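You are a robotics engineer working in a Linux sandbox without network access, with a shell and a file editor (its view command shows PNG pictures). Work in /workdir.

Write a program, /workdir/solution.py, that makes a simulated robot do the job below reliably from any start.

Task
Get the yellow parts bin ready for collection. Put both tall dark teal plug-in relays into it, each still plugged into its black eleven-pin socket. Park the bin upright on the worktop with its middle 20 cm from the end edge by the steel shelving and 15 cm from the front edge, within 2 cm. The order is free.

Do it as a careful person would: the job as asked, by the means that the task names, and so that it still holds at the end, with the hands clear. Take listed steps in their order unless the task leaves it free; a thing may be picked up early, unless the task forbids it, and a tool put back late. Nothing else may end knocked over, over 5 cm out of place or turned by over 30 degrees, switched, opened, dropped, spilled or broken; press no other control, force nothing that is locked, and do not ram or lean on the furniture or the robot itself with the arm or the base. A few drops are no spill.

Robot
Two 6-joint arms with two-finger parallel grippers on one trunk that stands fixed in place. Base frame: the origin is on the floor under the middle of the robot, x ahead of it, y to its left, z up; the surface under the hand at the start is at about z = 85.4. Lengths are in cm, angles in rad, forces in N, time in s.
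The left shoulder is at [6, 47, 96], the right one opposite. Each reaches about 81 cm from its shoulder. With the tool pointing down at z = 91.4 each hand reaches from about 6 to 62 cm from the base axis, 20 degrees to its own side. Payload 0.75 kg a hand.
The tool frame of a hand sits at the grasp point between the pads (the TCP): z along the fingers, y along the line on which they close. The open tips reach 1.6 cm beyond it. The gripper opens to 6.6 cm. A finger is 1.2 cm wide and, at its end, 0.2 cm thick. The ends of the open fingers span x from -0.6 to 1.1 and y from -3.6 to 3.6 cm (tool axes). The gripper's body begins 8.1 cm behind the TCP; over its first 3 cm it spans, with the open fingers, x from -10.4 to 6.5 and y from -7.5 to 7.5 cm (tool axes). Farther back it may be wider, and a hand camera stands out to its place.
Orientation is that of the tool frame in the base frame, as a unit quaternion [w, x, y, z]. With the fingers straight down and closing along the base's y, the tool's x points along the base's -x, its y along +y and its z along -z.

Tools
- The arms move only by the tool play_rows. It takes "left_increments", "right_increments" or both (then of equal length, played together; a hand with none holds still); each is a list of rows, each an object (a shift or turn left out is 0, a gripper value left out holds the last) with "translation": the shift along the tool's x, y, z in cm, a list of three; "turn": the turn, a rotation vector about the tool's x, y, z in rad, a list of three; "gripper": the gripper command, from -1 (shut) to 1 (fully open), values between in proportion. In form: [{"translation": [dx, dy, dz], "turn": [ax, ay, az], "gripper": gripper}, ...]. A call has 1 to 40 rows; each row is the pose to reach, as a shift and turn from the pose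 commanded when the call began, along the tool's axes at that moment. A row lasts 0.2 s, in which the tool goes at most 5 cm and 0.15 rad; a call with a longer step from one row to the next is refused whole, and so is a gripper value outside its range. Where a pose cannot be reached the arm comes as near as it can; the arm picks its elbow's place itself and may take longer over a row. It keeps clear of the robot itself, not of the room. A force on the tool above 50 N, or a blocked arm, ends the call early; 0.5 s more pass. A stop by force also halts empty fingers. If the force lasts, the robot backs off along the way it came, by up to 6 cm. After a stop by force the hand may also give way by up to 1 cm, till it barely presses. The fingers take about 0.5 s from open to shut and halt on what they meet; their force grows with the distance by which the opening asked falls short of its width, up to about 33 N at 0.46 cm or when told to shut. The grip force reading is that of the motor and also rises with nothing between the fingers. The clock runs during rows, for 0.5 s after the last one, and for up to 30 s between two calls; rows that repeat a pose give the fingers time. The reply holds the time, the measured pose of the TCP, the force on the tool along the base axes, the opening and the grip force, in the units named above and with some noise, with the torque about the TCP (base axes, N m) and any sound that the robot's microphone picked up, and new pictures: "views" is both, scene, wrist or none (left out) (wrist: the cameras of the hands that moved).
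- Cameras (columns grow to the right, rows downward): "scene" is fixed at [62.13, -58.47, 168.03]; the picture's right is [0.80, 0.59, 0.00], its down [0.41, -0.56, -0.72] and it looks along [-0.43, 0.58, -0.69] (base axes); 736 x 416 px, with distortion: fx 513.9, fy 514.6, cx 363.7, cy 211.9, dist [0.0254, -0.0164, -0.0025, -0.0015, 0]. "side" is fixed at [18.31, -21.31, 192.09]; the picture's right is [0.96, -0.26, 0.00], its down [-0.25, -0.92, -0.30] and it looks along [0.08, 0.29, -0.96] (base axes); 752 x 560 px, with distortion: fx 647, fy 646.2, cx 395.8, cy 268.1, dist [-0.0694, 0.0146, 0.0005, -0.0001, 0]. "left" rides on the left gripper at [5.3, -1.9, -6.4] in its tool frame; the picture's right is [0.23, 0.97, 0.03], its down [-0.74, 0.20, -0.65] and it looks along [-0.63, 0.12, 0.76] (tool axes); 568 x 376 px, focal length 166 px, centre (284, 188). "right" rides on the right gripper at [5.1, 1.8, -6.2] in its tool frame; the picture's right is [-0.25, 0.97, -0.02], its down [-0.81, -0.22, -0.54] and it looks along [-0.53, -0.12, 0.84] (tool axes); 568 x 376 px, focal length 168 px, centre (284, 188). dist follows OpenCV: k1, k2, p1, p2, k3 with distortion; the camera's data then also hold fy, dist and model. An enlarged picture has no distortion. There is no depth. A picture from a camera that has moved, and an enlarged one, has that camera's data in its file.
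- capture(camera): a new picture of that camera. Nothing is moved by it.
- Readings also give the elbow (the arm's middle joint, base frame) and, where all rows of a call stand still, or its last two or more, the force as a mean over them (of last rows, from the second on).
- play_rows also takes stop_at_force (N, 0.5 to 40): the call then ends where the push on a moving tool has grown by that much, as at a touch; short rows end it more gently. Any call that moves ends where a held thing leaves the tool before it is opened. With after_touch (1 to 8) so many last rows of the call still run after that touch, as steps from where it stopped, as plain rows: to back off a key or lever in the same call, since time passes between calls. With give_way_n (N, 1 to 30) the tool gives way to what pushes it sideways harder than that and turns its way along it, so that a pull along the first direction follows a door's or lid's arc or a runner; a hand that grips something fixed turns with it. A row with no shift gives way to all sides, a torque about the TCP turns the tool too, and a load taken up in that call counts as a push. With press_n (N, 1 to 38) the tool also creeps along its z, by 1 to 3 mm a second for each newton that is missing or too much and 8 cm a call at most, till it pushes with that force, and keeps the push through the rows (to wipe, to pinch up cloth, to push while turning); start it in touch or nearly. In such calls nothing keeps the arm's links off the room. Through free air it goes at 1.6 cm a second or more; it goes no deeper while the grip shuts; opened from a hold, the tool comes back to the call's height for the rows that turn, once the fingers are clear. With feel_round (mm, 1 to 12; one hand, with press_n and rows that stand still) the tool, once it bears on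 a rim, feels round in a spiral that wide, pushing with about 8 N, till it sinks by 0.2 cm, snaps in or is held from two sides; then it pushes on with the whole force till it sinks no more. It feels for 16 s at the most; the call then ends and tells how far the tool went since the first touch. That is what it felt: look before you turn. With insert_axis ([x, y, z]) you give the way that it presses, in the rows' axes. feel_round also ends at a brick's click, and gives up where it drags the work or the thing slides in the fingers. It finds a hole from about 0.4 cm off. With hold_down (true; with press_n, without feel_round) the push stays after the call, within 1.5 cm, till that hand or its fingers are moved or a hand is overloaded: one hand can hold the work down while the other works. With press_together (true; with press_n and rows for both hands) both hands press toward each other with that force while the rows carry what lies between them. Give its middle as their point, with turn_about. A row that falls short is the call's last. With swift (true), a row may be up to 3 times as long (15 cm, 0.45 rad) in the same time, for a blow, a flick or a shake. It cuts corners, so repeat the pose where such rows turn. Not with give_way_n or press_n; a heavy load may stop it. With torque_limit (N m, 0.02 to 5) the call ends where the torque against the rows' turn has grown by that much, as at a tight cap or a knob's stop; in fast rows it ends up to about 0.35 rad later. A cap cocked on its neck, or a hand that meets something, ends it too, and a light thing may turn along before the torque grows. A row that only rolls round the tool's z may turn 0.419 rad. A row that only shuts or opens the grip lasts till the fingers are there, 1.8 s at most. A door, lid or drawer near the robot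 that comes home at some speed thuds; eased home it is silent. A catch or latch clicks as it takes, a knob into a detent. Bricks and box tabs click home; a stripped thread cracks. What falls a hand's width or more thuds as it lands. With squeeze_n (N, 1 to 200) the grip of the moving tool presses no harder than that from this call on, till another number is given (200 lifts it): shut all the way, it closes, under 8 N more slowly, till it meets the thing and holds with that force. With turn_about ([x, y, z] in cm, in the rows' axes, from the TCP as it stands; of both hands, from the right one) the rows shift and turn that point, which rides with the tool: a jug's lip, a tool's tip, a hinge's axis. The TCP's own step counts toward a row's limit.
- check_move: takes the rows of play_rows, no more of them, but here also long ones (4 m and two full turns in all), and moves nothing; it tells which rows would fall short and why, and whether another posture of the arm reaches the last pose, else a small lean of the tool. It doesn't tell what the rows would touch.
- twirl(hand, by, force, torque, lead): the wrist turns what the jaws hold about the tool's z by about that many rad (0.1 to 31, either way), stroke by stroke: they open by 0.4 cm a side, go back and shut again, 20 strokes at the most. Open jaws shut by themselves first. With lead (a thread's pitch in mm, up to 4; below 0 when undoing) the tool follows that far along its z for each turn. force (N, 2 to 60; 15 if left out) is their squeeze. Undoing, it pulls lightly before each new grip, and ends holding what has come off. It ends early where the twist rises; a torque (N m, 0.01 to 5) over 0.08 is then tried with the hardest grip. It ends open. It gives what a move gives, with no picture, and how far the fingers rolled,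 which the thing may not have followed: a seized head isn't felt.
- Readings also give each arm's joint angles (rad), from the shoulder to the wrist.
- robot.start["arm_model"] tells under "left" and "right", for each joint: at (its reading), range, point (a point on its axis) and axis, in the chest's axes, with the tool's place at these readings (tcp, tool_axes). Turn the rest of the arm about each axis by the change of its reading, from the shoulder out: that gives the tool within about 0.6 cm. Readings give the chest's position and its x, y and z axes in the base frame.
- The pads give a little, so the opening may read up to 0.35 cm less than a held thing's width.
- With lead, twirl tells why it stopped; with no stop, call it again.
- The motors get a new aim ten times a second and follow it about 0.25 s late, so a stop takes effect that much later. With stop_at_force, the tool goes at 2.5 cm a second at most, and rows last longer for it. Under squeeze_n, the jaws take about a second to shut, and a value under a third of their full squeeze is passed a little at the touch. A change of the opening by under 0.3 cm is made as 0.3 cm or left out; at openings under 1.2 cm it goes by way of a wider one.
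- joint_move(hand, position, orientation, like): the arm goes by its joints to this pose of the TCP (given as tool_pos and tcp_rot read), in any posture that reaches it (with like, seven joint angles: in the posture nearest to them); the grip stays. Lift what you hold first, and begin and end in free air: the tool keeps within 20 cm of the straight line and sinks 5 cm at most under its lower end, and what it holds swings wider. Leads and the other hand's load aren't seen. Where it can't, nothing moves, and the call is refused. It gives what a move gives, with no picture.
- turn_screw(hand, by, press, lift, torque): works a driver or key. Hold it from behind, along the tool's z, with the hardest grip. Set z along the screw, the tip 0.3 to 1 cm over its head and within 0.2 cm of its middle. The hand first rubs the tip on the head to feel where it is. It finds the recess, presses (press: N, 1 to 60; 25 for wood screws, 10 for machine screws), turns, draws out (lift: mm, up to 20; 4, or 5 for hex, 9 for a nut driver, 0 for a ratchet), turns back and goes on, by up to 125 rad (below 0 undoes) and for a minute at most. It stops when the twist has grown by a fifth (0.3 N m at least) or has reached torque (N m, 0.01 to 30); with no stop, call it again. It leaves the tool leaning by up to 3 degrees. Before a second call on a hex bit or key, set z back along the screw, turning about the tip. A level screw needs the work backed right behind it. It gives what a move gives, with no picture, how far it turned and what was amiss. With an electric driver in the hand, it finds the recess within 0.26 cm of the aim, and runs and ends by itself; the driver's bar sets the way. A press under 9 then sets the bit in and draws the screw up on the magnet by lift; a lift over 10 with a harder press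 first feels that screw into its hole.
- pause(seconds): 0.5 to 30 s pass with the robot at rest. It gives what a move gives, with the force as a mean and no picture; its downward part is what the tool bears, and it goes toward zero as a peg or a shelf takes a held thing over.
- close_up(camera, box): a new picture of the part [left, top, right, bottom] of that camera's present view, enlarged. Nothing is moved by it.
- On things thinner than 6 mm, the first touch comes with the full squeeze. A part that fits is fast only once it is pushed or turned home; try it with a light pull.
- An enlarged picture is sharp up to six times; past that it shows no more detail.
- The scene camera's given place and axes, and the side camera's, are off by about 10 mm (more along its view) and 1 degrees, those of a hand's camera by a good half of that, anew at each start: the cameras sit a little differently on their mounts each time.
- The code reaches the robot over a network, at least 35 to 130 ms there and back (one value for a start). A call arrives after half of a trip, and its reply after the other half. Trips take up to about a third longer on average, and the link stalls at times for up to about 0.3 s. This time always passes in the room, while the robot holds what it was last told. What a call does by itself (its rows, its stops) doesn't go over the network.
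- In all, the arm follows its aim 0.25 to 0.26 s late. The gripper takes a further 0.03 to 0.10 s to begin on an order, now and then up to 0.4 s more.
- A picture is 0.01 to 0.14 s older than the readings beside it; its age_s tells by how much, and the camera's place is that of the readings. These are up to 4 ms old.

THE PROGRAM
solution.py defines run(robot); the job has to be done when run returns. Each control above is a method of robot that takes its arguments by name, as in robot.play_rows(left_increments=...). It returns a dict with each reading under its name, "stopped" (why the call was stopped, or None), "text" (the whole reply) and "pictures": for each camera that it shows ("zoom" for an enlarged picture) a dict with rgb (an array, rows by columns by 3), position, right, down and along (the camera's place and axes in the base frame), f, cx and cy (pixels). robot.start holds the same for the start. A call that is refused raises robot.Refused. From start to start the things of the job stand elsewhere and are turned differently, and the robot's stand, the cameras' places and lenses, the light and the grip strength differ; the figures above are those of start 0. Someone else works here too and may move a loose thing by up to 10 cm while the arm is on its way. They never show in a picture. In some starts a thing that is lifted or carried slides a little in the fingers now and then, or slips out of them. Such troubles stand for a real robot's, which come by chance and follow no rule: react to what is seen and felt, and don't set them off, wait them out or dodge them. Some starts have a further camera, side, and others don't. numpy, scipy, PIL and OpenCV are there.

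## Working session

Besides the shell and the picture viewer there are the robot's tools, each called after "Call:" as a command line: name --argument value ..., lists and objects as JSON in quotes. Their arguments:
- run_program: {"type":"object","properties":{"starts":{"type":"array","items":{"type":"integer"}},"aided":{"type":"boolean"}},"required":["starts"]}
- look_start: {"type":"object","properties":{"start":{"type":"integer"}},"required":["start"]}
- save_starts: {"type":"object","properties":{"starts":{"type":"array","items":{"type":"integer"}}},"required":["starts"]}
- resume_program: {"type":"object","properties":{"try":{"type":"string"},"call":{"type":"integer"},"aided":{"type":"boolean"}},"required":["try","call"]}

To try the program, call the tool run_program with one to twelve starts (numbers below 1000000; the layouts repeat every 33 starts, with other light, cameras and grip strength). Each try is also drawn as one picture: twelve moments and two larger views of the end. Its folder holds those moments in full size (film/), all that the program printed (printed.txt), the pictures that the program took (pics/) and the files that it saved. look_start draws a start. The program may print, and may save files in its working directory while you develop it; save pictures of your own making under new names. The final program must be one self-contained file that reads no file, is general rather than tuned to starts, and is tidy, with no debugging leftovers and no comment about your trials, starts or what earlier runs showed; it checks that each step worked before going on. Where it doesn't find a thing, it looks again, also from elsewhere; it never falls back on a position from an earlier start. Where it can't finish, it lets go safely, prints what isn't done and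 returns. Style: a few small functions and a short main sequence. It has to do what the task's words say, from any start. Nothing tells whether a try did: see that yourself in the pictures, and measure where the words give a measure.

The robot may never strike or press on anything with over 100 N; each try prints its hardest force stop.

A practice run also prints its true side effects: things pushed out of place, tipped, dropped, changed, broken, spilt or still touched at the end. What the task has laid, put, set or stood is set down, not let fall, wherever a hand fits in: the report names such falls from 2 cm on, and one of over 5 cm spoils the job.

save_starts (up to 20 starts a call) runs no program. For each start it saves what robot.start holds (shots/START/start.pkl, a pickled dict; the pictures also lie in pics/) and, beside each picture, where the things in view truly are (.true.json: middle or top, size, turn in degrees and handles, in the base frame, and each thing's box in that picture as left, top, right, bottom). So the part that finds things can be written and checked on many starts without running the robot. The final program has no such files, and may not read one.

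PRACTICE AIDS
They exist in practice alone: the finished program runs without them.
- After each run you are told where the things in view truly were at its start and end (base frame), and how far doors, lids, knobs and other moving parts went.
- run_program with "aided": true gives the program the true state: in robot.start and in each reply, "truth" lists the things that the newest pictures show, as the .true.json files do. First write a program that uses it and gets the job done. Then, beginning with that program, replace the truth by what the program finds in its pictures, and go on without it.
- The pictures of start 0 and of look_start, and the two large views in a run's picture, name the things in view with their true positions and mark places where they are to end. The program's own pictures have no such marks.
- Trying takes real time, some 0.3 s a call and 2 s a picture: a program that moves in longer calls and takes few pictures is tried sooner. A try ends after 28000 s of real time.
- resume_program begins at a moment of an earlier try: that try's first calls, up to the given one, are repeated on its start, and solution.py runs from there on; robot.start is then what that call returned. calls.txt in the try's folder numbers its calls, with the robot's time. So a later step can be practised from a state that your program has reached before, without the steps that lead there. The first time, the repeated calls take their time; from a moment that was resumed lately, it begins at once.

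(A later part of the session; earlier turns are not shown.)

```bash
cd /workdir && cat dev/main.py
```

```text
"""Park the yellow bin and put both teal relays, with their sockets, into it.

The left hand slides the bin to its place. No hand reaches both the relays and that place, so the
right hand stands each relay on the bare worktop between the arms and the left one takes it on.
Lengths are in cm, angles in rad.
"""
import cv2
import numpy as np
from scipy import ndimage
from scipy.optimize import least_squares, minimize
from scipy.spatial.transform import Rotation

UP = np.array([0.0, 0.0, 1.0])
TOOL_LENGTH, WRIST_REACH = 20.0, 59.5
FINGERTIP = np.array([0.6, 3.35, 1.6])

# The worktop's frame has its origin at the front corner by the shelving, x to the back, y to the left.
ROUGH_TOP_Z = 85.2
WORKTOP = [([0, -200, -3], [80, 0, 0])]
PARK = (15.0, -20.0, 0.0)

# The bin's frame is under its middle, with x from its low front to its back. Shapes are lists of boxes.
BIN_HULL = [([-11.7, -7.4, 0], [11.7, 7.4, 12.5])]
BIN = [([-11.5, -7.3, 0], [11.5, 7.3, 7]), ([11.4, -7.4, 7], [11.7, 7.4, 12.5]),
       ([-11.7, 7.1, 7], [11.6, 7.4, 12.5]), ([-11.7, -7.4, 7], [11.6, -7.1, 12.5])]
BIN_WALL, BIN_RIM, BIN_FLOOR = 7.25, 12.5, 0.4

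# A relay's frame is at the middle of its top, with x along its socket and y toward its label.
RELAY_HEIGHT, GRIP_DEPTH = 8.1, 1.7
BUTTON = np.array([0, -0.5, 0.4])


class NotDone(Exception):
    """A step that could not be finished."""


class Pose:
    """A place and a turn about the vertical."""

    def __init__(self, at, yaw):
        self.at, self.yaw = np.array(at, float), float(yaw)
        cos, sin = np.cos(yaw), np.sin(yaw)
        self.axes = np.array([[cos, sin, 0], [-sin, cos, 0], [0, 0, 1]])

    def point(self, *local):
        return self.at + np.array(local) @ self.axes

    def local(self, points):
        return (points - self.at) @ self.axes.T


def grid(xs, ys, z):
    return np.stack(np.broadcast_arrays(xs[:, None], ys[None, :], float(z)), axis=-1)


def apart(a, b):
    """Level distance between two points."""
    return np.hypot(*(a - b)[:2])


def nearest_angle(angle, near, period):
    return angle + period * round((near - angle) / period)


def downward(yaw, lean=0.0):
    """Fingers down and closing across the heading yaw, their tips leaning out along it."""
    return Rotation.from_euler("ZY", [yaw, np.pi - lean])


def miss(eye, rays, shape):
    """How far each ray passes outside a shape; negative where it hits."""
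    i, j = [1, 2, 0], [2, 0, 1]
    size, gaps = np.abs(rays) + 1e-9, []
    for low, high in np.array(shape, float):
        half = (high - low) / 2
        gap = np.abs(np.cross(eye - (low + high) / 2, rays)) - half[i] * size[:, j] - half[j] * size[:, i]
        gaps.append((gap / np.hypot(size[:, i], size[:, j])).max(-1))
    return np.min(gaps, axis=0)


class View:
    """A picture from a hand's camera."""

    def __init__(self, picture, arm):
        self.rgb = cv2.GaussianBlur(np.asarray(picture["rgb"], np.float32), (0, 0), 0.7)
        self.hand = arm.at
        self.at = np.array(picture["position"]) + arm.turn.apply(arm.camera_shift)
        self.axes = np.array([picture[name] for name in ("right", "down", "along")], float)
        self.f, self.centre = picture["f"], np.array([picture["cx"], picture["cy"]]) - 0.5

    def rays(self, pixels):
        rays = np.c_[(pixels - self.centre) / self.f, np.ones(len(pixels))] @ self.axes
        return rays / np.linalg.norm(rays, axis=1, keepdims=True)

    def pixels(self, points):
        seen = (points - self.at) @ self.axes.T
        return seen[..., :2] / np.maximum(seen[..., 2:], 0.1) * self.f + self.centre

    def sample(self, image, points, outside=0.0):
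        where = np.clip(self.pixels(points), -9, 9999).astype(np.float32)
        return cv2.remap(image, where, None, cv2.INTER_LINEAR, borderValue=(outside,) * 4)


class Arm:
    """One arm. Its joints are soft, so places are reckoned from the readings, not from the commands."""

    def __init__(self, robot, side):
        self.robot, self.side = robot, side
        self.shoulder = np.add(robot.start["chest position"], robot.start["arm_model"][side]["point"][1])
        self.opening, self.camera_shift = 6.6, np.zeros(3)
        self.read(robot.start)
        self.aim = self.turn
        self.first_view, self.first_turn = View(robot.start["pictures"][side], self), self.turn

    def read(self, reply):
        self.at = np.array(reply[f"{self.side}_tool_pos"])
        self.turn = Rotation.from_quat(np.roll(reply[f"{self.side}_tcp_rot"], -1))
        self.gap = reply[f"{self.side}_finger_gap"]

    def play(self, rows, **options):
        rows = [dict(row, gripper=self.opening / 3.3 - 1) for row in rows]
        reply = self.robot.play_rows(**{f"{self.side}_increments": rows}, **options)
        self.read(reply)
        if reply["stopped"]:
            self.aim = self.turn
        return not reply["stopped"]

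    def shift(self, by, turn=None, step=3.0, **options):
        """One smooth straight move of at most step a row. False if it was stopped."""
        turn = self.aim if turn is None else turn
        by, twist = self.aim.inv().apply(by), (self.aim.inv() * turn).as_rotvec()
        count = min(40, 3 + int(np.pi / 2 * max(np.linalg.norm(by) / step, np.linalg.norm(twist) / 0.14)))
        parts = (1 - np.cos(np.arange(1, count + 1) * np.pi / count)) / 2
        self.aim = turn
        return self.play([{"translation": (by * t).tolist(), "turn": (twist * t).tolist()} for t in parts], **options)

    def go(self, to, turn=None, within=1.0, **options):
        """Move till the readings are near a place. False if the move was stopped."""
        for _ in range(3):
            if not self.shift(to - self.at, turn, **options):
                return False
            if np.linalg.norm(to - self.at) < within:
                break
        return True

    def open(self, opening):
        self.opening = opening
        self.play([{}] * 2)

    def heading(self, point):
        return np.arctan2(*(point - self.shoulder)[1::-1])

    def reaches(self, point, turn):
        return np.linalg.norm(point - turn.apply(TOOL_LENGTH * UP) - self.shoulder) < WRIST_REACH

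    def drawn_in(self, point, turn):
        """The point, or the next one toward the shoulder at its height that the hand reaches."""
        way = np.linspace(point, [*self.shoulder[:2], point[2]], 200)
        return next((p for p in way if self.reaches(p, turn)), point)

    def rise(self, z, **options):
        return self.at[2] > z - 1 or self.go(self.drawn_in([*self.at[:2], z], self.aim), **options)

    def travel(self, to, turn, **options):
        """Go to a place, or as near as the arm reaches: up first, then across, then down."""
        over = self.drawn_in([*to[:2], max(to[2], min(self.at[2], ROUGH_TOP_Z + 20))], turn)
        if not self.rise(min(to[2], ROUGH_TOP_Z + 20)):
            return False
        if over[2] > to[2] + 2 and apart(over, self.at) > 3 and not self.shift(over - self.at, turn):
            return False
        return self.go(self.drawn_in(to, turn), turn, **options)

    def look(self, point=None, zoom=2.0):
        """A new picture; given a point, the part round it, enlarged."""
        if point is None:
            return View(self.robot.capture(camera=self.side)["pictures"][self.side], self)
        first = self.first_view
        middle = first.pixels(first.hand + (self.first_turn * self.turn.inv()).apply(point - self.at))
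        size = np.array(first.rgb.shape[1::-1])
        corner = np.clip(middle - size / zoom / 2, 0, size - size / zoom)
        box = [int(edge) for edge in (*corner, *(corner + size / zoom))]
        return View(self.robot.close_up(camera=self.side, box=box)["pictures"]["zoom"], self)

    def look_from(self, place, turn):
        self.travel(np.array(place, float), turn, within=3)
        return self.look()


# ---------------------------------------------------------------- seeing

def camera_shift(arm, views):
    """Where the camera truly sits on the hand, from the open fingertips: they are dark in every view."""
    plane = grid(np.arange(-4, 4, 0.04), np.arange(-8, 8, 0.04), FINGERTIP[2])
    brightest = np.max([view.rgb.max(-1) for view in views], axis=0)
    dark = views[-1].sample(brightest, arm.at + plane @ arm.turn.as_matrix().T, 255) < 75
    patches, _ = ndimage.label(ndimage.binary_opening(dark, iterations=2))
    tips = []
    for side in (-1, 1):
        half = side * plane[..., 1] > 0
        finger = plane[half & (patches == np.bincount(patches[half], minlength=2)[1:].argmax() + 1)]
        if not len(finger):
            return None
        tips.append(finger[np.argmax(finger[:, 0] - 0.7 * side * finger[:, 1])])
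    span = tips[1] - tips[0]
    eye = arm.turn.inv().apply(views[-1].at - arm.at)
    shift = FINGERTIP * [1, 0, 1] + (eye - np.mean(tips, axis=0)) * 2 * FINGERTIP[1] / span[1] - eye
    return shift if abs(span[0]) < 0.4 and np.linalg.norm(shift) < 3 else None


def yellow_patch(view):
    """Masks of the largest yellow patch, holes filled, and of what is dark enough to be a finger."""
    yellow = view.rgb[..., :2].min(-1) - view.rgb[..., 2]
    patches, count = ndimage.label(ndimage.binary_opening(yellow > max(45, 0.42 * np.percentile(yellow, 99.5))))
    patch = patches == np.bincount(patches.ravel(), minlength=2)[1:].argmax() + 1
    if patch.sum() < 1000:
        return None
    dark = view.rgb[..., 1] < 0.35 * np.median(view.rgb[patch, 1])
    return ndimage.binary_fill_holes(patch), dark


def bin_outline(view):
    """Rays along the bin's outline, where neither a finger nor the picture's border cuts it."""
    masks = yellow_patch(view)
    if masks is None:
        return np.empty((0, 3))
    patch, dark = masks
    hidden = ndimage.binary_dilation(dark, iterations=4, border_value=1)
    return view.rays(np.argwhere(patch & ~ndimage.binary_erosion(patch) & ~hidden)[:, ::-1])


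def rough_bin(view, z):
    """The pose at which the bin covers the yellow patch best, or None."""
    masks = yellow_patch(view)
    if masks is None:
        return None
    patch, dark = (mask[::12, ::12] for mask in masks)
    rays, yellow = view.rays(12 * np.argwhere(~dark)[:, ::-1]), patch[~dark]
    middle = rays[yellow].mean(0)
    best = Pose(view.at + middle * (z + BIN_RIM / 2 - view.at[2]) / middle[2] - BIN_RIM / 2 * UP, 0)
    steps = np.arange(-4, 5)
    for stride, twist in ((2.5, 0.25), (0.7, 0.05)):
        places, tried = best.at + grid(steps * stride, steps * stride, 0).reshape(-1, 3), []
        for yaw in best.yaw + twist * steps:
            axes = Pose(UP, yaw).axes
            gap = miss(((view.at - places) @ axes.T)[:, None], rays @ axes.T, BIN_HULL)
            wrong = np.clip(np.where(yellow, gap, -gap), 0, 2).sum(1)
            tried.append((wrong.min(), Pose(places[wrong.argmin()], yaw)))
        best = min(tried, key=lambda t: t[0])[1]
    return best


def edge_points(view, frame, across, along):
    """Points on the straight edge, roughly along a frame's y, at which the pale worktop begins."""
    across, along = np.arange(*across, 0.2), np.arange(*along, 0.4)
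    points = frame.at + grid(across, along, 0) @ frame.axes
    grey = np.log(view.sample(view.rgb.min(-1), points, np.nan) + 20)
    rise = np.nan_to_num(ndimage.gaussian_filter(grey, (1.5, 1), order=(1, 0), truncate=2.5))
    columns = np.arange(len(along))
    slants = np.round(np.outer(np.arange(-0.5, 0.5, 0.01), columns - columns.mean())).astype(int)
    lines = np.clip(np.arange(len(across))[:, None, None] + slants, 3, len(across) - 4).reshape(-1, len(along))
    line = lines[np.clip(rise[lines, columns], 0, 0.15).sum(1).argmax()]
    rows = line + rise[line + np.arange(-3, 4)[:, None], columns].argmax(0) - 3
    return points[rows, columns][(rise[rows, columns] > 0.06) & (np.abs(rows - line) < 3)]


def worktop_edges(view):
    """A rough pose of the worktop and rays along its front and end edges, or None."""
    front = edge_points(view, Pose(ROUGH_TOP_Z * UP, 0), (8, 46), (-5, 38))
    if len(front) < 30:
        return None
    slope, offset = np.polyfit(front[:, 1], front[:, 0], 1)
    frame = Pose([offset, 0, ROUGH_TOP_Z], -np.arctan(slope) - np.pi / 2)
    end = edge_points(view, frame, (-64, -28), (0.5, 24))
    if len(end) < 20:
        return None
    corner = frame.point(np.median(frame.local(end)[:, 0]), 0, 0)
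    return Pose(corner, frame.yaw + np.pi / 2), view.rays(view.pixels(np.vstack([front, end])))


def fit_shapes(views, shapes, poses, outlines, z_weight):
    """Fit shapes that share a floor level to their outlines in each view, along with each view's own error.

    Gives the poses and the least share of an outline that agrees.
    """
    def unpack(x):
        places = x[1:1 + 3 * len(poses)].reshape(-1, 3)
        return [Pose([*p[:2], x[0]], p[2]) for p in places], x[1 + places.size:].reshape(-1, 6)

    def misses(x):
        fitted, errors = unpack(x)
        for view, error, rays_seen in zip(views, errors, outlines):
            turn = Rotation.from_rotvec(error[:3]).as_matrix().T
            eye = view.hand + error[3:] + (view.at - view.hand) @ turn
            for shape, pose, rays in zip(shapes, fitted, rays_seen):
                yield miss(pose.local(eye), rays @ turn @ pose.axes.T, shape)

    def cost(x, scale):
        doubts = unpack(x)[1] * [16, 16, 12, 1.6, 1.6, 1.6]
        fits = 2 * scale * np.arctan(np.concatenate(list(misses(x))) / scale)
        return np.r_[fits, doubts.ravel(), z_weight * (x[0] - poses[0].at[2])]

    x = np.r_[poses[0].at[2], np.ravel([[*p.at[:2], p.yaw] for p in poses]), np.zeros(6 * len(views))]
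    for scale in (3, 0.8, 0.3):
        x = least_squares(cost, x, args=(scale,), x_scale="jac", ftol=1e-4, max_nfev=40).x
    return unpack(x)[0], min((np.mean(np.abs(m) < 0.4) for m in misses(x) if len(m)), default=0)


def top_pattern():
    """Points round the white button and label of a relay's top, from the button, and their outward normals."""
    angles = np.arange(16) * np.pi / 8
    normals = [np.c_[np.cos(angles), np.sin(angles), 0 * angles]]
    points = [BUTTON + 0.45 * normals[0]]
    for side in (-1, 1):
        points += [np.linspace([-1.3, 1.06 + side * 0.48, 0], [1.3, 1.06 + side * 0.48, 0], 8),
                   np.linspace([side * 1.5, 0.76, 0], [side * 1.5, 1.36, 0], 8)]
        normals += [np.tile([0, side, 0], (8, 1)), np.tile([side, 0, 0], (8, 1))]
    return np.vstack(points) - BUTTON, np.vstack(normals)


def top_match(view, grey, buttons, yaws, width=0.15):
    """How well a relay's top shows for each place of its button and each yaw; 1 at best."""
    points, normals = top_pattern()
    axes = np.array([Pose(UP, yaw).axes for yaw in yaws])
    inner, outer = (view.sample(grey, buttons[:, None] + ((points + shift * normals) @ axes).reshape(-1, 3), 4)
                    .reshape(len(buttons), len(yaws), 6, 8) for shift in (-width, width))
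    contrast = np.tanh(3 * (inner - outer)).mean(-1)
    return 0.7 * contrast.mean(-1) + 0.3 * contrast.min(-1) - inner.std((-1, -2))


def refine_top(view, grey, button, yaw):
    """The best match near a rough one, and its pose. The pattern's size tells the height."""
    moves = np.array([[0.1, 0, 0], [0, 0.1, 0], 0.5 * (button - view.at) / (button - view.at)[2]])

    def match(x, width):
        return top_match(view, grey, button + x[None, :3] @ moves, [yaw + 0.05 * x[3]], width)[0, 0]

    x = minimize(lambda x: -match(x, 0.15) - match(x, 0.06), np.zeros(4), method="Nelder-Mead",
                 options={"initial_simplex": np.eye(5, 4), "xatol": 0.05, "maxfev": 150}).x
    top = Pose(button + x[:3] @ moves, yaw + 0.05 * x[3])
    return match(x, 0.15), Pose(top.point(*-BUTTON), top.yaw)


def top_candidates(view, near, radius):
    grey = np.log(view.rgb.min(-1) + 25)
    span = np.arange(-radius, radius, 0.1)
    points = near + grid(span, span, BUTTON[2])
    spots = -ndimage.gaussian_laplace(view.sample(grey, points, 4), 3.2)
    spots[spots < ndimage.maximum_filter(spots, 7)] = 0
    rays = points.reshape(-1, 3)[np.argsort(-spots, axis=None)[:120]] - view.at
    buttons = view.at + rays[:, None] * np.linspace(0.85, 1.15, 7)[:, None]
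    yaws = np.arange(-np.pi, np.pi, np.pi / 30)
    match = top_match(view, grey, buttons.reshape(-1, 3), yaws).reshape(len(rays), -1)
    found = []
    for spot in np.argsort(-match.max(1))[:4]:
        depth, turn = divmod(match[spot].argmax(), len(yaws))
        found.append(refine_top(view, grey, buttons[spot, depth], yaws[turn]))
    return found


def standing_relays(view, near, radius):
    """The relay tops that show round a point at about their height, nearest first."""
    return sorted((top for match, top in top_candidates(view, near, radius) if match > 0.72),
                  key=lambda top: apart(top.at, near))


# ---------------------------------------------------------------- the bin

def calibrate(arm, outlooks):
    views = [arm.first_view]
    for place, yaw in outlooks:
        views.append(arm.look_from(place, downward(yaw, 0.1)))
        shift = camera_shift(arm, views) if len(views) > 2 else None
        if shift is not None:
            arm.camera_shift = shift
            return


def find_worktop(left):
    for place in ((27, 26, 117), (22, 34, 117), (32, 18, 114)):
        edges = worktop_edges(left.look_from(place, downward(0, 0.05)))
        if edges:
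            return edges[0]
    raise NotDone("the worktop's corner was not found")


def survey(left, worktop):
    """The poses of the worktop and the bin, from views over the corner and along the front edge."""
    for back, height in ((3, 31), (0, 33), (5, 28)):
        views = [left.look_from(worktop.point(back, y, height), downward(worktop.yaw + yaw, 0.08))
                 for y, yaw in ((-9, -0.25), (-24, -0.15), (-39, 0))]
        edges = [worktop_edges(view) for view in views]
        box = rough_bin(views[1], worktop.at[2])
        if box and sum(map(bool, edges)) >= 2:
            outlines = [(e[1] if e else np.empty((0, 3)), bin_outline(view)) for view, e in zip(views, edges)]
            poses, agreed = fit_shapes(views, (WORKTOP, BIN), (worktop, box), outlines, 0.7)
            if agreed > 0.5:
                return poses
    raise NotDone("the bin or the worktop's edges could not be measured")


def see_bin(view, z):
    """The bin's pose from one close view, or None."""
    box = rough_bin(view, z)
    if box:
        (box,), agreed = fit_shapes([view], [BIN], [box], [[bin_outline(view)]], 2)
        return box if agreed > 0.5 else None


def wall_grip(arm, box):
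    """Place and turn for pinching the near side wall, as close to its middle as the arm reaches."""
    side = np.sign(box.local(arm.shoulder)[1])
    for along, lean in ((0, 0), (0, 0.25), (-4, 0.25), (-8, 0.25), (-8, 0.5), (-8, 0.7)):
        place, turn = box.point(along, side * BIN_WALL, BIN_RIM - 1.3), downward(box.yaw, lean)
        if arm.reaches(place + 6 * UP, turn):
            return place, turn


def pinch_bin(arm, box):
    """Pinch the bin's wall once two looks in a row agree. Gives the bin's pose, or None."""
    height = 14
    for _ in range(7):
        grip = wall_grip(arm, box)
        if not grip or not arm.travel(grip[0] + height * UP, grip[1]):
            return None
        last, box = box, see_bin(arm.look(), box.at[2])
        if not box:
            return None
        if height < 14 and apart(last.at, box.at) < 0.8:
            break
        height = 6 if apart(last.at, box.at) < 3 else 14
    else:
        return None
    grip = wall_grip(arm, box)
    if grip and arm.go(*grip, within=0.6, step=1, stop_at_force=15):
        arm.open(0)
        if 0.1 < arm.gap < 1.2:
            return box


def slide_bin(arm, box, goal):
    """Slide the pinched bin toward the front till it is level with the goal, then along to it."""
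    held, turn, z = box.local(arm.at), arm.aim, arm.at[2]
    offset = goal.local(box.at)
    stops = [Pose(goal.point(0, offset[1], 0), goal.yaw)] if offset[0] > 1.5 and abs(offset[1]) > 3 else []
    arm.shift(1.4 * UP)
    for stop in stops + [goal]:
        new_turn = Rotation.from_euler("z", stop.yaw - box.yaw) * turn
        for _ in range(2):
            way = (stop.point(*held) - arm.at) * [1, 1, 0]
            if np.linalg.norm(way) > 0.3 and not (arm.gap > 0.1 and arm.shift(way, new_turn, step=1.5)):
                return
    arm.shift(min(0, z - arm.at[2] - 0.5) * UP, step=1)


def park_bin(left, right, worktop, within):
    """Move the bin till a survey finds it at its place. Gives the poses of the worktop and the bin."""
    for tries_left in range(6, -1, -1):
        worktop, box = survey(left, worktop)
        goal = Pose(worktop.point(*PARK), worktop.yaw)
        if apart(box.at, goal.at) < (within if tries_left > 2 else 1.6):
            return worktop, box
        arm = left if wall_grip(left, box) else right
        if arm is right:
            goal = Pose(goal.point(0, goal.local(box.at)[1], 0), goal.yaw)
            rest(left)
        if tries_left:
            box = pinch_bin(arm, box)
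            if box:
                slide_bin(arm, box, goal)
            arm.open(6.6)
            arm.rise(worktop.at[2] + BIN_RIM + 7)
            if arm is right:
                rest(right)
    raise NotDone("the bin is not at its place")


# ---------------------------------------------------------------- the relays

def rest(arm):
    side = np.sign(arm.shoulder[1])
    arm.travel(np.array([26, side * 28, ROUGH_TOP_Z + 27]), downward(-side * 0.5), within=4)


def in_bin(box, point):
    return np.all(np.abs(box.local(point)[:2]) < BIN_HULL[0][1][:2])


def find_relay(left, right, worktop, box):
    """A relay outside the bin; of several, the one nearest to the bin."""
    for back in (10, 16):
        for y in (-22, -4, -42, 10):
            arm = right if y < 0 else left
            near = worktop.point(back, y - worktop.at[1], RELAY_HEIGHT)
            arm.travel(near + 17 * UP, downward(0), within=3)
            relays = [r for r in standing_relays(arm.look(near), near, 20) if not in_bin(box, r.at)]
            if relays:
                return min(relays, key=lambda r: apart(r.at, box.at))
            rest(arm)
    raise NotDone("a relay was not found")


def relay_turn(arm, relay, lean):
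    """The fingers close along the socket, whose ends keep other things away from the relay."""
    return downward(nearest_angle(relay.yaw + np.pi / 2, arm.heading(relay.at), np.pi), lean)


def holds_relay(arm):
    return arm.opening == 0 and 2.9 < arm.gap < 4.1


def take_relay(arm, relay, lean):
    """Grip a standing relay once two looks in a row agree. Gives its pose, or None."""
    height = 11
    for _ in range(7):
        if not arm.travel(relay.at + height * UP, relay_turn(arm, relay, lean)):
            return None
        seen = standing_relays(arm.look(relay.at), relay.at, 12) or standing_relays(arm.look(), relay.at, 14)
        if not seen:
            return None
        moved, relay = apart(seen[0].at, relay.at), seen[0]
        if height < 11 and moved < 0.5:
            break
        height = 4 if moved < 3 else 11
    else:
        return None
    if arm.go(relay.at - GRIP_DEPTH * UP, relay_turn(arm, relay, lean), within=0.5, step=1, stop_at_force=15):
        arm.open(0)
        if holds_relay(arm):
            return relay


def set_down(arm, z):
    """Lower the held relay to about a height of the hand, press lightly till it stands, and let go."""
    arm.go(np.array([*arm.at[:2], z + 1.5]), step=2)
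    for _ in range(5):
        before = arm.at[2]
        if not holds_relay(arm) or not arm.play([{}] * 8, press_n=5, insert_axis=arm.aim.inv().apply(-UP).tolist()):
            break
        if before - arm.at[2] < 0.5:
            break
    held = holds_relay(arm)
    arm.open(5)
    return held


def hand_over_plan(left, right, worktop, relay):
    """A pose for the relay's top that both hands reach, and the lean that the right one needs."""
    for lean in (0, 0.2, 0.35, 0.5):
        for back in (10, 9, 8, 7):
            for y in np.arange(-48, -37):
                spot = Pose(worktop.point(back, y, RELAY_HEIGHT), worktop.yaw)
                if all(arm.reaches(pose.at + 4 * UP, relay_turn(arm, pose, tilt))
                       for arm, pose, tilt in ((left, spot, 0), (right, spot, lean), (right, relay, lean))):
                    return spot, lean
    raise NotDone("a relay is out of reach")


def hand_over(left, right, worktop, relay):
    """Stand a relay within the left hand's reach. Gives its new pose, or None."""
    spot, lean = hand_over_plan(left, right, worktop, relay)
    relay, done = take_relay(right, relay, lean), False
    if relay:
        z = right.at[2]
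        right.rise(z + 4.5, step=1.5) and right.go(np.array([*spot.at[:2], z + 4.5]), relay_turn(right, spot, lean), 2)
        done = holds_relay(right) and set_down(right, z)
    right.open(6.6)
    right.rise(worktop.at[2] + RELAY_HEIGHT + 4)
    rest(right)
    return spot if done else None


def look_into_bin(left, box):
    """The bin's pose, how many things are in it, and a free place on its floor."""
    view = left.look_from(box.point(2, 0, BIN_RIM + 15), downward(box.yaw, -0.1))
    box = see_bin(view, box.at[2]) or box
    points = box.at + grid(np.arange(-11, 11, 0.2), np.arange(-6.6, 6.6, 0.2), 4) @ box.axes
    yellow = view.rgb[..., :2].min(-1) - view.rgb[..., 2]
    taken = ndimage.binary_opening(view.sample(yellow, points, 255) < 35, iterations=3)
    room = 0.2 * ndimage.distance_transform_edt(~taken) if taken.any() else np.full(taken.shape, 9.0)
    local = box.local(points)
    merit = np.minimum(room, 5) - 0.3 * np.abs(np.abs(local[..., 0] + 0.1) - 4.5) - np.abs(local[..., 1])
    merit[(np.abs(local[..., 0]) > 7) | (np.abs(local[..., 1]) > 1)] = -9
    count = max(ndimage.label(taken)[1], round(taken.sum() * 0.2 ** 2 / 30))
    return box, count, points.reshape(-1, 3)[merit.argmax()] + (BIN_FLOOR - 4) * UP


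def put_in_bin(left, box, relay, place):
    if take_relay(left, relay, 0):
        z, turn = left.at[2], downward(box.yaw)
        left.rise(z + 4, step=1.5) and left.rise(z + BIN_RIM + 3) and \
            left.go(np.array([*place[:2], z + BIN_RIM + 3]), turn, within=0.8)
        if holds_relay(left):
            set_down(left, z + BIN_FLOOR)
    left.open(5)
    left.rise(box.at[2] + RELAY_HEIGHT + 4)
    left.rise(box.at[2] + BIN_RIM + 7)
    left.open(6.6)


def load_relays(left, right, worktop, box):
    for _ in range(10):
        box, count, place = look_into_bin(left, box)
        if count >= 2:
            return
        relay = find_relay(left, right, worktop, box)
        if not left.reaches(relay.at + 4 * UP, downward(0)):
            relay = hand_over(left, right, worktop, relay)
        if relay:
            rest(right)
            put_in_bin(left, box, relay, place)
    raise NotDone("not both relays are in the bin")


def run(robot):
    left, right = Arm(robot, "left"), Arm(robot, "right")
    try:
        if left.at[1] > 30:
            left.go(np.array([20, *left.at[1:]]), within=3)
            left.go(np.array([20, 26, left.at[2]]), within=3)
        rest(right)
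        calibrate(left, [((27, 14, 115), 0), ((27, 26, 117), -0.4), ((32, 22, 114), 0.2)])
        calibrate(right, [((36, -14, 110), 0.7), ((30, -12, 111), 0.3), ((38, -20, 112), 0.9)])
        rest(right)
        worktop, box = park_bin(left, right, find_worktop(left), 0.8)
        load_relays(left, right, worktop, box)
        park_bin(left, right, worktop, 1.1)
    except NotDone as problem:
        print(f"Not done: {problem}.")
```

```bash
cd /workdir && cat dev/wrap.py dev/build.sh dev/common.py dev/summ.py dev/m.py; ls runs shots | head -80
```

```text
# ======== development logging
import pickle as _pk, time as _tm, traceback as _tb
np.set_printoptions(precision=2, suppress=True, linewidth=250)
_LOG, _OUT, _LAST = [], [], [None]
def _say(*a): _OUT.append(' '.join(map(str, a)))
def _fmt(x):
    if isinstance(x, Pose): return '<%.1f %.1f %.1f %.0fd>' % (*x.at, np.degrees(x.yaw))
    if isinstance(x, Arm): return x.side
    if isinstance(x, View): return 'V%s' % getattr(x, 'n', '?')
    if isinstance(x, (float, np.floating)): return '%.2f' % x
    if isinstance(x, np.ndarray): return str(x) if x.size < 7 else 'a%d' % len(x)
    if isinstance(x, Rotation): return 'R'
    if isinstance(x, (list, tuple)):
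        s = '(' + ', '.join(map(_fmt, x)) + ')'
        return s if len(s) < 200 and '-200' not in s and '11.5' not in s[:12] else '..'
    return str(x)
def _trace(name):
    f = globals().get(name)
    if f is None: return
    def g(*a, **k):
        t = _tm.process_time(); r = f(*a, **k)
        _say('*', name, _fmt(a), '->', _fmt(r), 'cpu%.1f' % (_tm.process_time() - t)); return r
    globals()[name] = g
for _n in ('camera_shift fit_shapes top_candidates survey pinch_bin find_relay take_relay set_down hand_over_plan '
           'look_into_bin lying_candidate fallen_relay take_fallen socket_shows bin_route search').split(): _trace(_n)
_vi = View.__init__
def _vinit(self, *a): _vi(self, *a); self.n = len(_LOG) - 1
View.__init__ = _vinit
class _Robot:
    def __init__(s, r): s._r, s.start, s.Refused = r, r.start, r.Refused; _LOG.append(('start', {}, r.start))
    def __getattr__(s, name):
        def call(**k):
            r = getattr(s._r, name)(**k); _LOG.append((name, k, r))
            if name == 'play_rows':
                h = 'left' if 'left_increments' in k else 'right'
                extra = [l for l in r['text'].split('\n') if not l.startswith(('left_', 'right_', 'time', 'chest')) and 'joints allow' not in l]
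                _say('  ', len(_LOG) - 1, r['time_s'], h[0], r[h + '_tool_pos'], 'gap', r[h + '_finger_gap'], r[h + '_grip_force'], 'Fz', r[h + '_contact_force'][2], *[o for o in k if 'incr' not in o], *extra)
            cur = [(t['name'][:4], t['centre'], t['yaw'], t.get('tilt')) for t in r.get('truth', []) if t['name'] in ('parts bin', 'eleven-pin relay socket')]
            new = [c for c in cur if c not in (_LAST[0] or [])]
            if new: _say('      T', *new)
            if cur: _LAST[0] = cur
            return r
        return call
_run = run
def run(robot):
    try: _run(_Robot(robot))
    except Exception: _say(_tb.format_exc()); raise
    finally:
        open('out.txt', 'w').write('\n'.join(_OUT) + '\n'); _pk.dump(_LOG, open('log.pkl', 'wb'))
#!/bin/bash
cd /workdir; cat dev/main.py dev/wrap.py $1 > solution.py; python3 -c "import solution"
import sys; sys.path.insert(0,'dev'); sys.path.insert(0,'.')
from summ import *
from mont import *
np.set_printoptions(precision=2,suppress=True,linewidth=200)
def true_bench(T):
    w=[t for t in T if t['name']=='sorting worktop'][0]
    S=[t['centre'] for t in T if t['name']=='eleven-pin relay socket']
    d=np.mean(S,0)[:2]-w['top'][:2]
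    a=np.arctan2(d[1],d[0])-np.radians(160.6)
    U=np.array([np.cos(a),np.sin(a),0]);V=np.array([-U[1],U[0],0])
    return np.array(w['top'])-30.1*U+75.25*V,a
def true_bin(T):
    b=[t for t in T if t['name']=='parts bin'][0]
    return np.array(b['centre'])-[0,0,6.27],np.radians(b['yaw']+90)
import pickle, json, glob, numpy as np, sys
def truth(s):
    out=[]
    for f in sorted(glob.glob(f'shots/{s}/pics/*.true.json')):
        for t in json.load(open(f))['things']:
            t={k:v for k,v in t.items() if k!='box'}
            if t not in out: out.append(t)
    return out
if __name__=='__main__':
  for s in range(40):
    try: d=pickle.load(open(f'shots/{s}/start.pkl','rb'))
    except Exception as e: print(e); continue
    print('==',s,list(d['pictures']),'L',d['left_tool_pos'],'R',d['right_tool_pos'],'scene',d['pictures']['scene']['position'],d['pictures']['scene']['rgb'].shape,d['pictures']['scene']['f'], d['pictures']['left']['rgb'].shape, d['pictures']['left']['f'])
    for t in truth(s):
        if t['name'] in('parts bin','sorting worktop') or 'eleven' in t['name'] or 'plug' in t['name']:
            print('    ',t['name'],t.get('centre',t.get('top')),t['size'],t['yaw'],t.get('handles',''))
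import sys,cv2,glob,os
sys.path.insert(0,'dev')
from mont import *
out,cols,scale=sys.argv[1],int(sys.argv[2]),float(sys.argv[3])
ims=[label(cv2.imread(f)[:,:,::-1],os.path.basename(f)[:-4]) for f in sys.argv[4:]]
mont(ims,cols,out,scale)
runs:
003_start0
004_start13
005_start0
006_start1
006_start10
006_start16
006_start7

shots:
0
1
10
11
12
13
14
15
16
17
18
19
2
20
21
22
23
24
25
26
27
28
29
3
30
31
32
33
34
35
36
37
38
39
4
5
6
7
8
9
```

```bash
cd /workdir && sed -i 's/FINGERTIP = np.array(\[0.6, 3.35, 1.6\])/FINGERTIP = np.array([0.85, 3.35, 1.6])/' dev/main.py && dev/build.sh && echo ok
```

```text
ok
```

Call:
run_program --starts '[1,2]' --aided true

```text
start 1: the program ran to its end; ended at 249 s after 136 calls; force stops 0; side effects: none; picture: runs/007_start1/film.png
truly, at the start (base frame, cm): eleven-pin relay socket middle [28.9, -16.9, 85.8], turned -92.0 degrees; parts bin middle [35.7, 11.1, 90.9], turned -92.0 degrees; eleven-pin relay socket middle [28.7, -21.0, 85.8], turned -92.0 degrees; sorting worktop top [51.0, -27.7, 84.6], turned -92.0 degrees; relay test button middle [28.9, -17.4, 92.9], slid to -0.0 (shut 0.0, open 0.2); relay test button middle [28.7, -21.5, 92.9], slid to -0.0 (shut 0.0, open 0.2); teal plug-in relay middle [28.9, -16.9, 89.2], turned -92.0 degrees; teal plug-in relay middle [28.7, -21.0, 89.2], turned -92.0 degrees; eight-pin relay socket middle [28.6, -11.9, 85.8], turned -89.0 degrees; relay armature middle [36.4, -15.0, 86.2], slid to -0.0 (shut 0.0, open 0.2); miniature relay middle [37.9, -11.2, 85.7], turned -92.0 degrees; miniature relay middle [38.4, -8.0, 85.7], turned -98.0 degrees; eight-pin relay middle [39.0, -15.1, 86.4], turned -92.0 degrees; relay armature middle [36.8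, -18.7, 86.2], slid to -0.0 (shut 0.0, open 0.2); eleven-pin relay middle [39.5, -18.7, 86.4], turned -90.0 degrees; overload stop button middle [42.9, -26.0, 91.3], slid to -0.0 (shut 0.0, open 0.2)
truly, at the end (base frame, cm): eleven-pin relay socket middle [33.6, 28.9, 86.2], turned -1.0 degrees; parts bin middle [37.8, 28.6, 90.9], turned -90.0 degrees; eleven-pin relay socket middle [41.9, 28.4, 86.2], turned -2.0 degrees; sorting worktop top [51.0, -27.7, 84.6], turned -92.0 degrees; 0.1-30 s delay dial middle [34.1, -38.1, 97.2], turned to 0.0 degrees (shut -135.0, open 135.0); overload reset button middle [28.5, -27.7, 91.2], slid to -0.0 (shut 0.0, open 0.2); overload stop button middle [28.5, -26.7, 91.3], slid to -0.0 (shut 0.0, open 0.2); pneumatic timer middle [34.1, -38.1, 94.3], turned -87.0 degrees; timer release catch middle [32.0, -38.2, 93.8], turned to -0.0 degrees (shut 0.0, open 16.0); overload relay middle [28.2, -28.3, 87.9], turned -91.0 degrees; 10-180 s delay dial middle [25.7, -39.1, 90.0], turned to -0.0 degrees (shut -135.0, open 135.0); overload relay middle [35.5, -27.8, 87.9], turned -89.0 degrees; overload stop button middle [42.9, -26.0, 91.3], slid to -0.0 (shut 0.0, open 0.2); pneumatic timer middle [25.7, -39.1, 87.1], turned -86.0 degrees; control relay middle [33.9, -38.1, 88.3], turned -87.0 degrees; timer release catch middle [23.6, -39.3, 86.5], turned to -0.0 degrees (shut 0.0, open 16.0)
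truly, parts that move: relay test button slides from 0 (shut) to 2 (open) mm: -0 at the start, -0 to -0 on the way, -0 at the end; relay armature slides from 0 (shut) to 2 (open) mm: -0 at the start, -0 to -0 on the way, -0 at the end; overload stop button slides from 0 (shut) to 2 (open) mm: -0 at the start, -0 to -0 on the way, -0 at the end; 0.1-30 s delay dial turns from -135 (shut) to 135 (open) degrees: 0 at the start, 0 to 0 on the way, 0 at the end; timer release catch turns from 0 (shut) to 16 (open) degrees: -0 at the start, -0 to -0 on the way, -0 at the end; 10-180 s delay dial turns from -135 (shut) to 135 (open) degrees: -0 at the start, -0 to -0 on the way, -0 at the end; overload reset button slides from 0 (shut) to 2 (open) mm: -0 at the start, -0 to -0 on the way, -0 at the end; right screw box flap turns from 0 (shut) to 112 (open) degrees: 112 at the start, 112 to 112 on the way, 112 at the end

start 2: the program ran to its end; ended at 274 s after 163 calls; force stops 1, the hardest at 50 N; side effects: socket was pushed out of place; picture: runs/007_start2/film.png
truly, at the start (base frame, cm): eleven-pin relay socket middle [35.1, -24.3, 87.1], turned -96.0 degrees; parts bin middle [39.6, 9.4, 92.2], turned -96.0 degrees; eleven-pin relay socket middle [34.6, -28.4, 87.1], turned -96.0 degrees; sorting worktop top [56.4, -36.5, 85.9], turned -96.0 degrees; relay test button middle [35.1, -24.8, 94.2], slid to -0.0 (shut 0.0, open 0.2); relay test button middle [34.6, -28.9, 94.2], slid to -0.0 (shut 0.0, open 0.2); teal plug-in relay middle [35.1, -24.3, 90.5], turned -96.0 degrees; eight-pin relay socket middle [35.2, -19.3, 87.1], turned -92.0 degrees; teal plug-in relay middle [34.6, -28.4, 90.5], turned -96.0 degrees; miniature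 relay middle [45.1, -16.1, 87.0], turned -102.0 degrees; miniature relay middle [44.4, -19.2, 87.0], turned -96.0 degrees; relay armature middle [42.7, -22.9, 87.5], slid to -0.0 (shut 0.0, open 0.2); eight-pin relay middle [45.3, -23.2, 87.7], turned -96.0 degrees; relay armature middle [42.9, -26.6, 87.5], slid to -0.0 (shut 0.0, open 0.2); eleven-pin relay middle [45.5, -26.8, 87.7], turned -94.0 degrees; overload relay middle [33.7, -35.6, 89.2], turned -95.0 degrees
truly, at the end (base frame, cm): eleven-pin relay socket middle [36.9, 0.2, 87.8], turned 71.0 degrees; parts bin middle [47.1, 20.7, 92.2], turned -95.0 degrees; eleven-pin relay socket middle [42.4, 2.2, 89.2], turned -98.0 degrees; sorting worktop top [56.4, -36.5, 85.9], turned -96.0 degrees; overload relay middle [33.7, -35.6, 89.2], turned -95.0 degrees; 0.1-30 s delay dial middle [38.9, -45.8, 98.5], turned to 0.0 degrees (shut -135.0, open 135.0); timer release catch middle [36.8, -45.8, 95.1], turned to -0.0 degrees (shut 0.0, open 16.0); 10-180 s delay dial middle [30.3, -44.4, 91.3], turned to -0.0 degrees (shut -135.0, open 135.0); pneumatic timer middle [38.9, -45.8, 95.6], turned -91.0 degrees; overload relay middle [41.0, -35.7, 89.2], turned -93.0 degrees; pneumatic timer middle [30.3, -44.4, 88.4], turned -68.0 degrees; relay armature middle [42.4, -30.3, 87.5], slid to -0.0 (shut 0.0, open 0.2); timer release catch middle [28.3, -45.1, 87.8], turned to -0.0 degrees (shut 0.0, open 16.0); relay armature middle [42.9, -26.6, 87.5], slid to -0.0 (shut 0.0, open 0.2); relay armature middle [42.7, -22.9, 87.5], slid to -0.0 (shut 0.0, open 0.2); eleven-pin relay middle [45.0, -30.6, 87.7], turned -96.0 degrees
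truly, parts that move: relay test button slides from 0 (shut) to 2 (open) mm: -0 at the start, -0 to -0 on the way, -0 at the end; relay armature slides from 0 (shut) to 2 (open) mm: -0 at the start, -0 to -0 on the way, -0 at the end; 0.1-30 s delay dial turns from -135 (shut) to 135 (open) degrees: 0 at the start, 0 to 0 on the way, 0 at the end; timer release catch turns from 0 (shut) to 16 (open) degrees: -0 at the start, -0 to -0 on the way, -0 at the end; 10-180 s delay dial turns from -135 (shut) to 135 (open) degrees: -0 at the start, -0 to -0 on the way, -0 at the end; overload stop button slides from 0 (shut) to 2 (open) mm: -0 at the start, -0 to -0 on the way, -0 at the end; overload reset button slides from 0 (shut) to 2 (open) mm: -0 at the start, -0 to -0 on the way, -0 at the end; right screw box flap turns from 0 (shut) to 112 (open) degrees: 112 at the start, 112 to 112 on the way, 112 at the end
Not done: a relay was not found.
```

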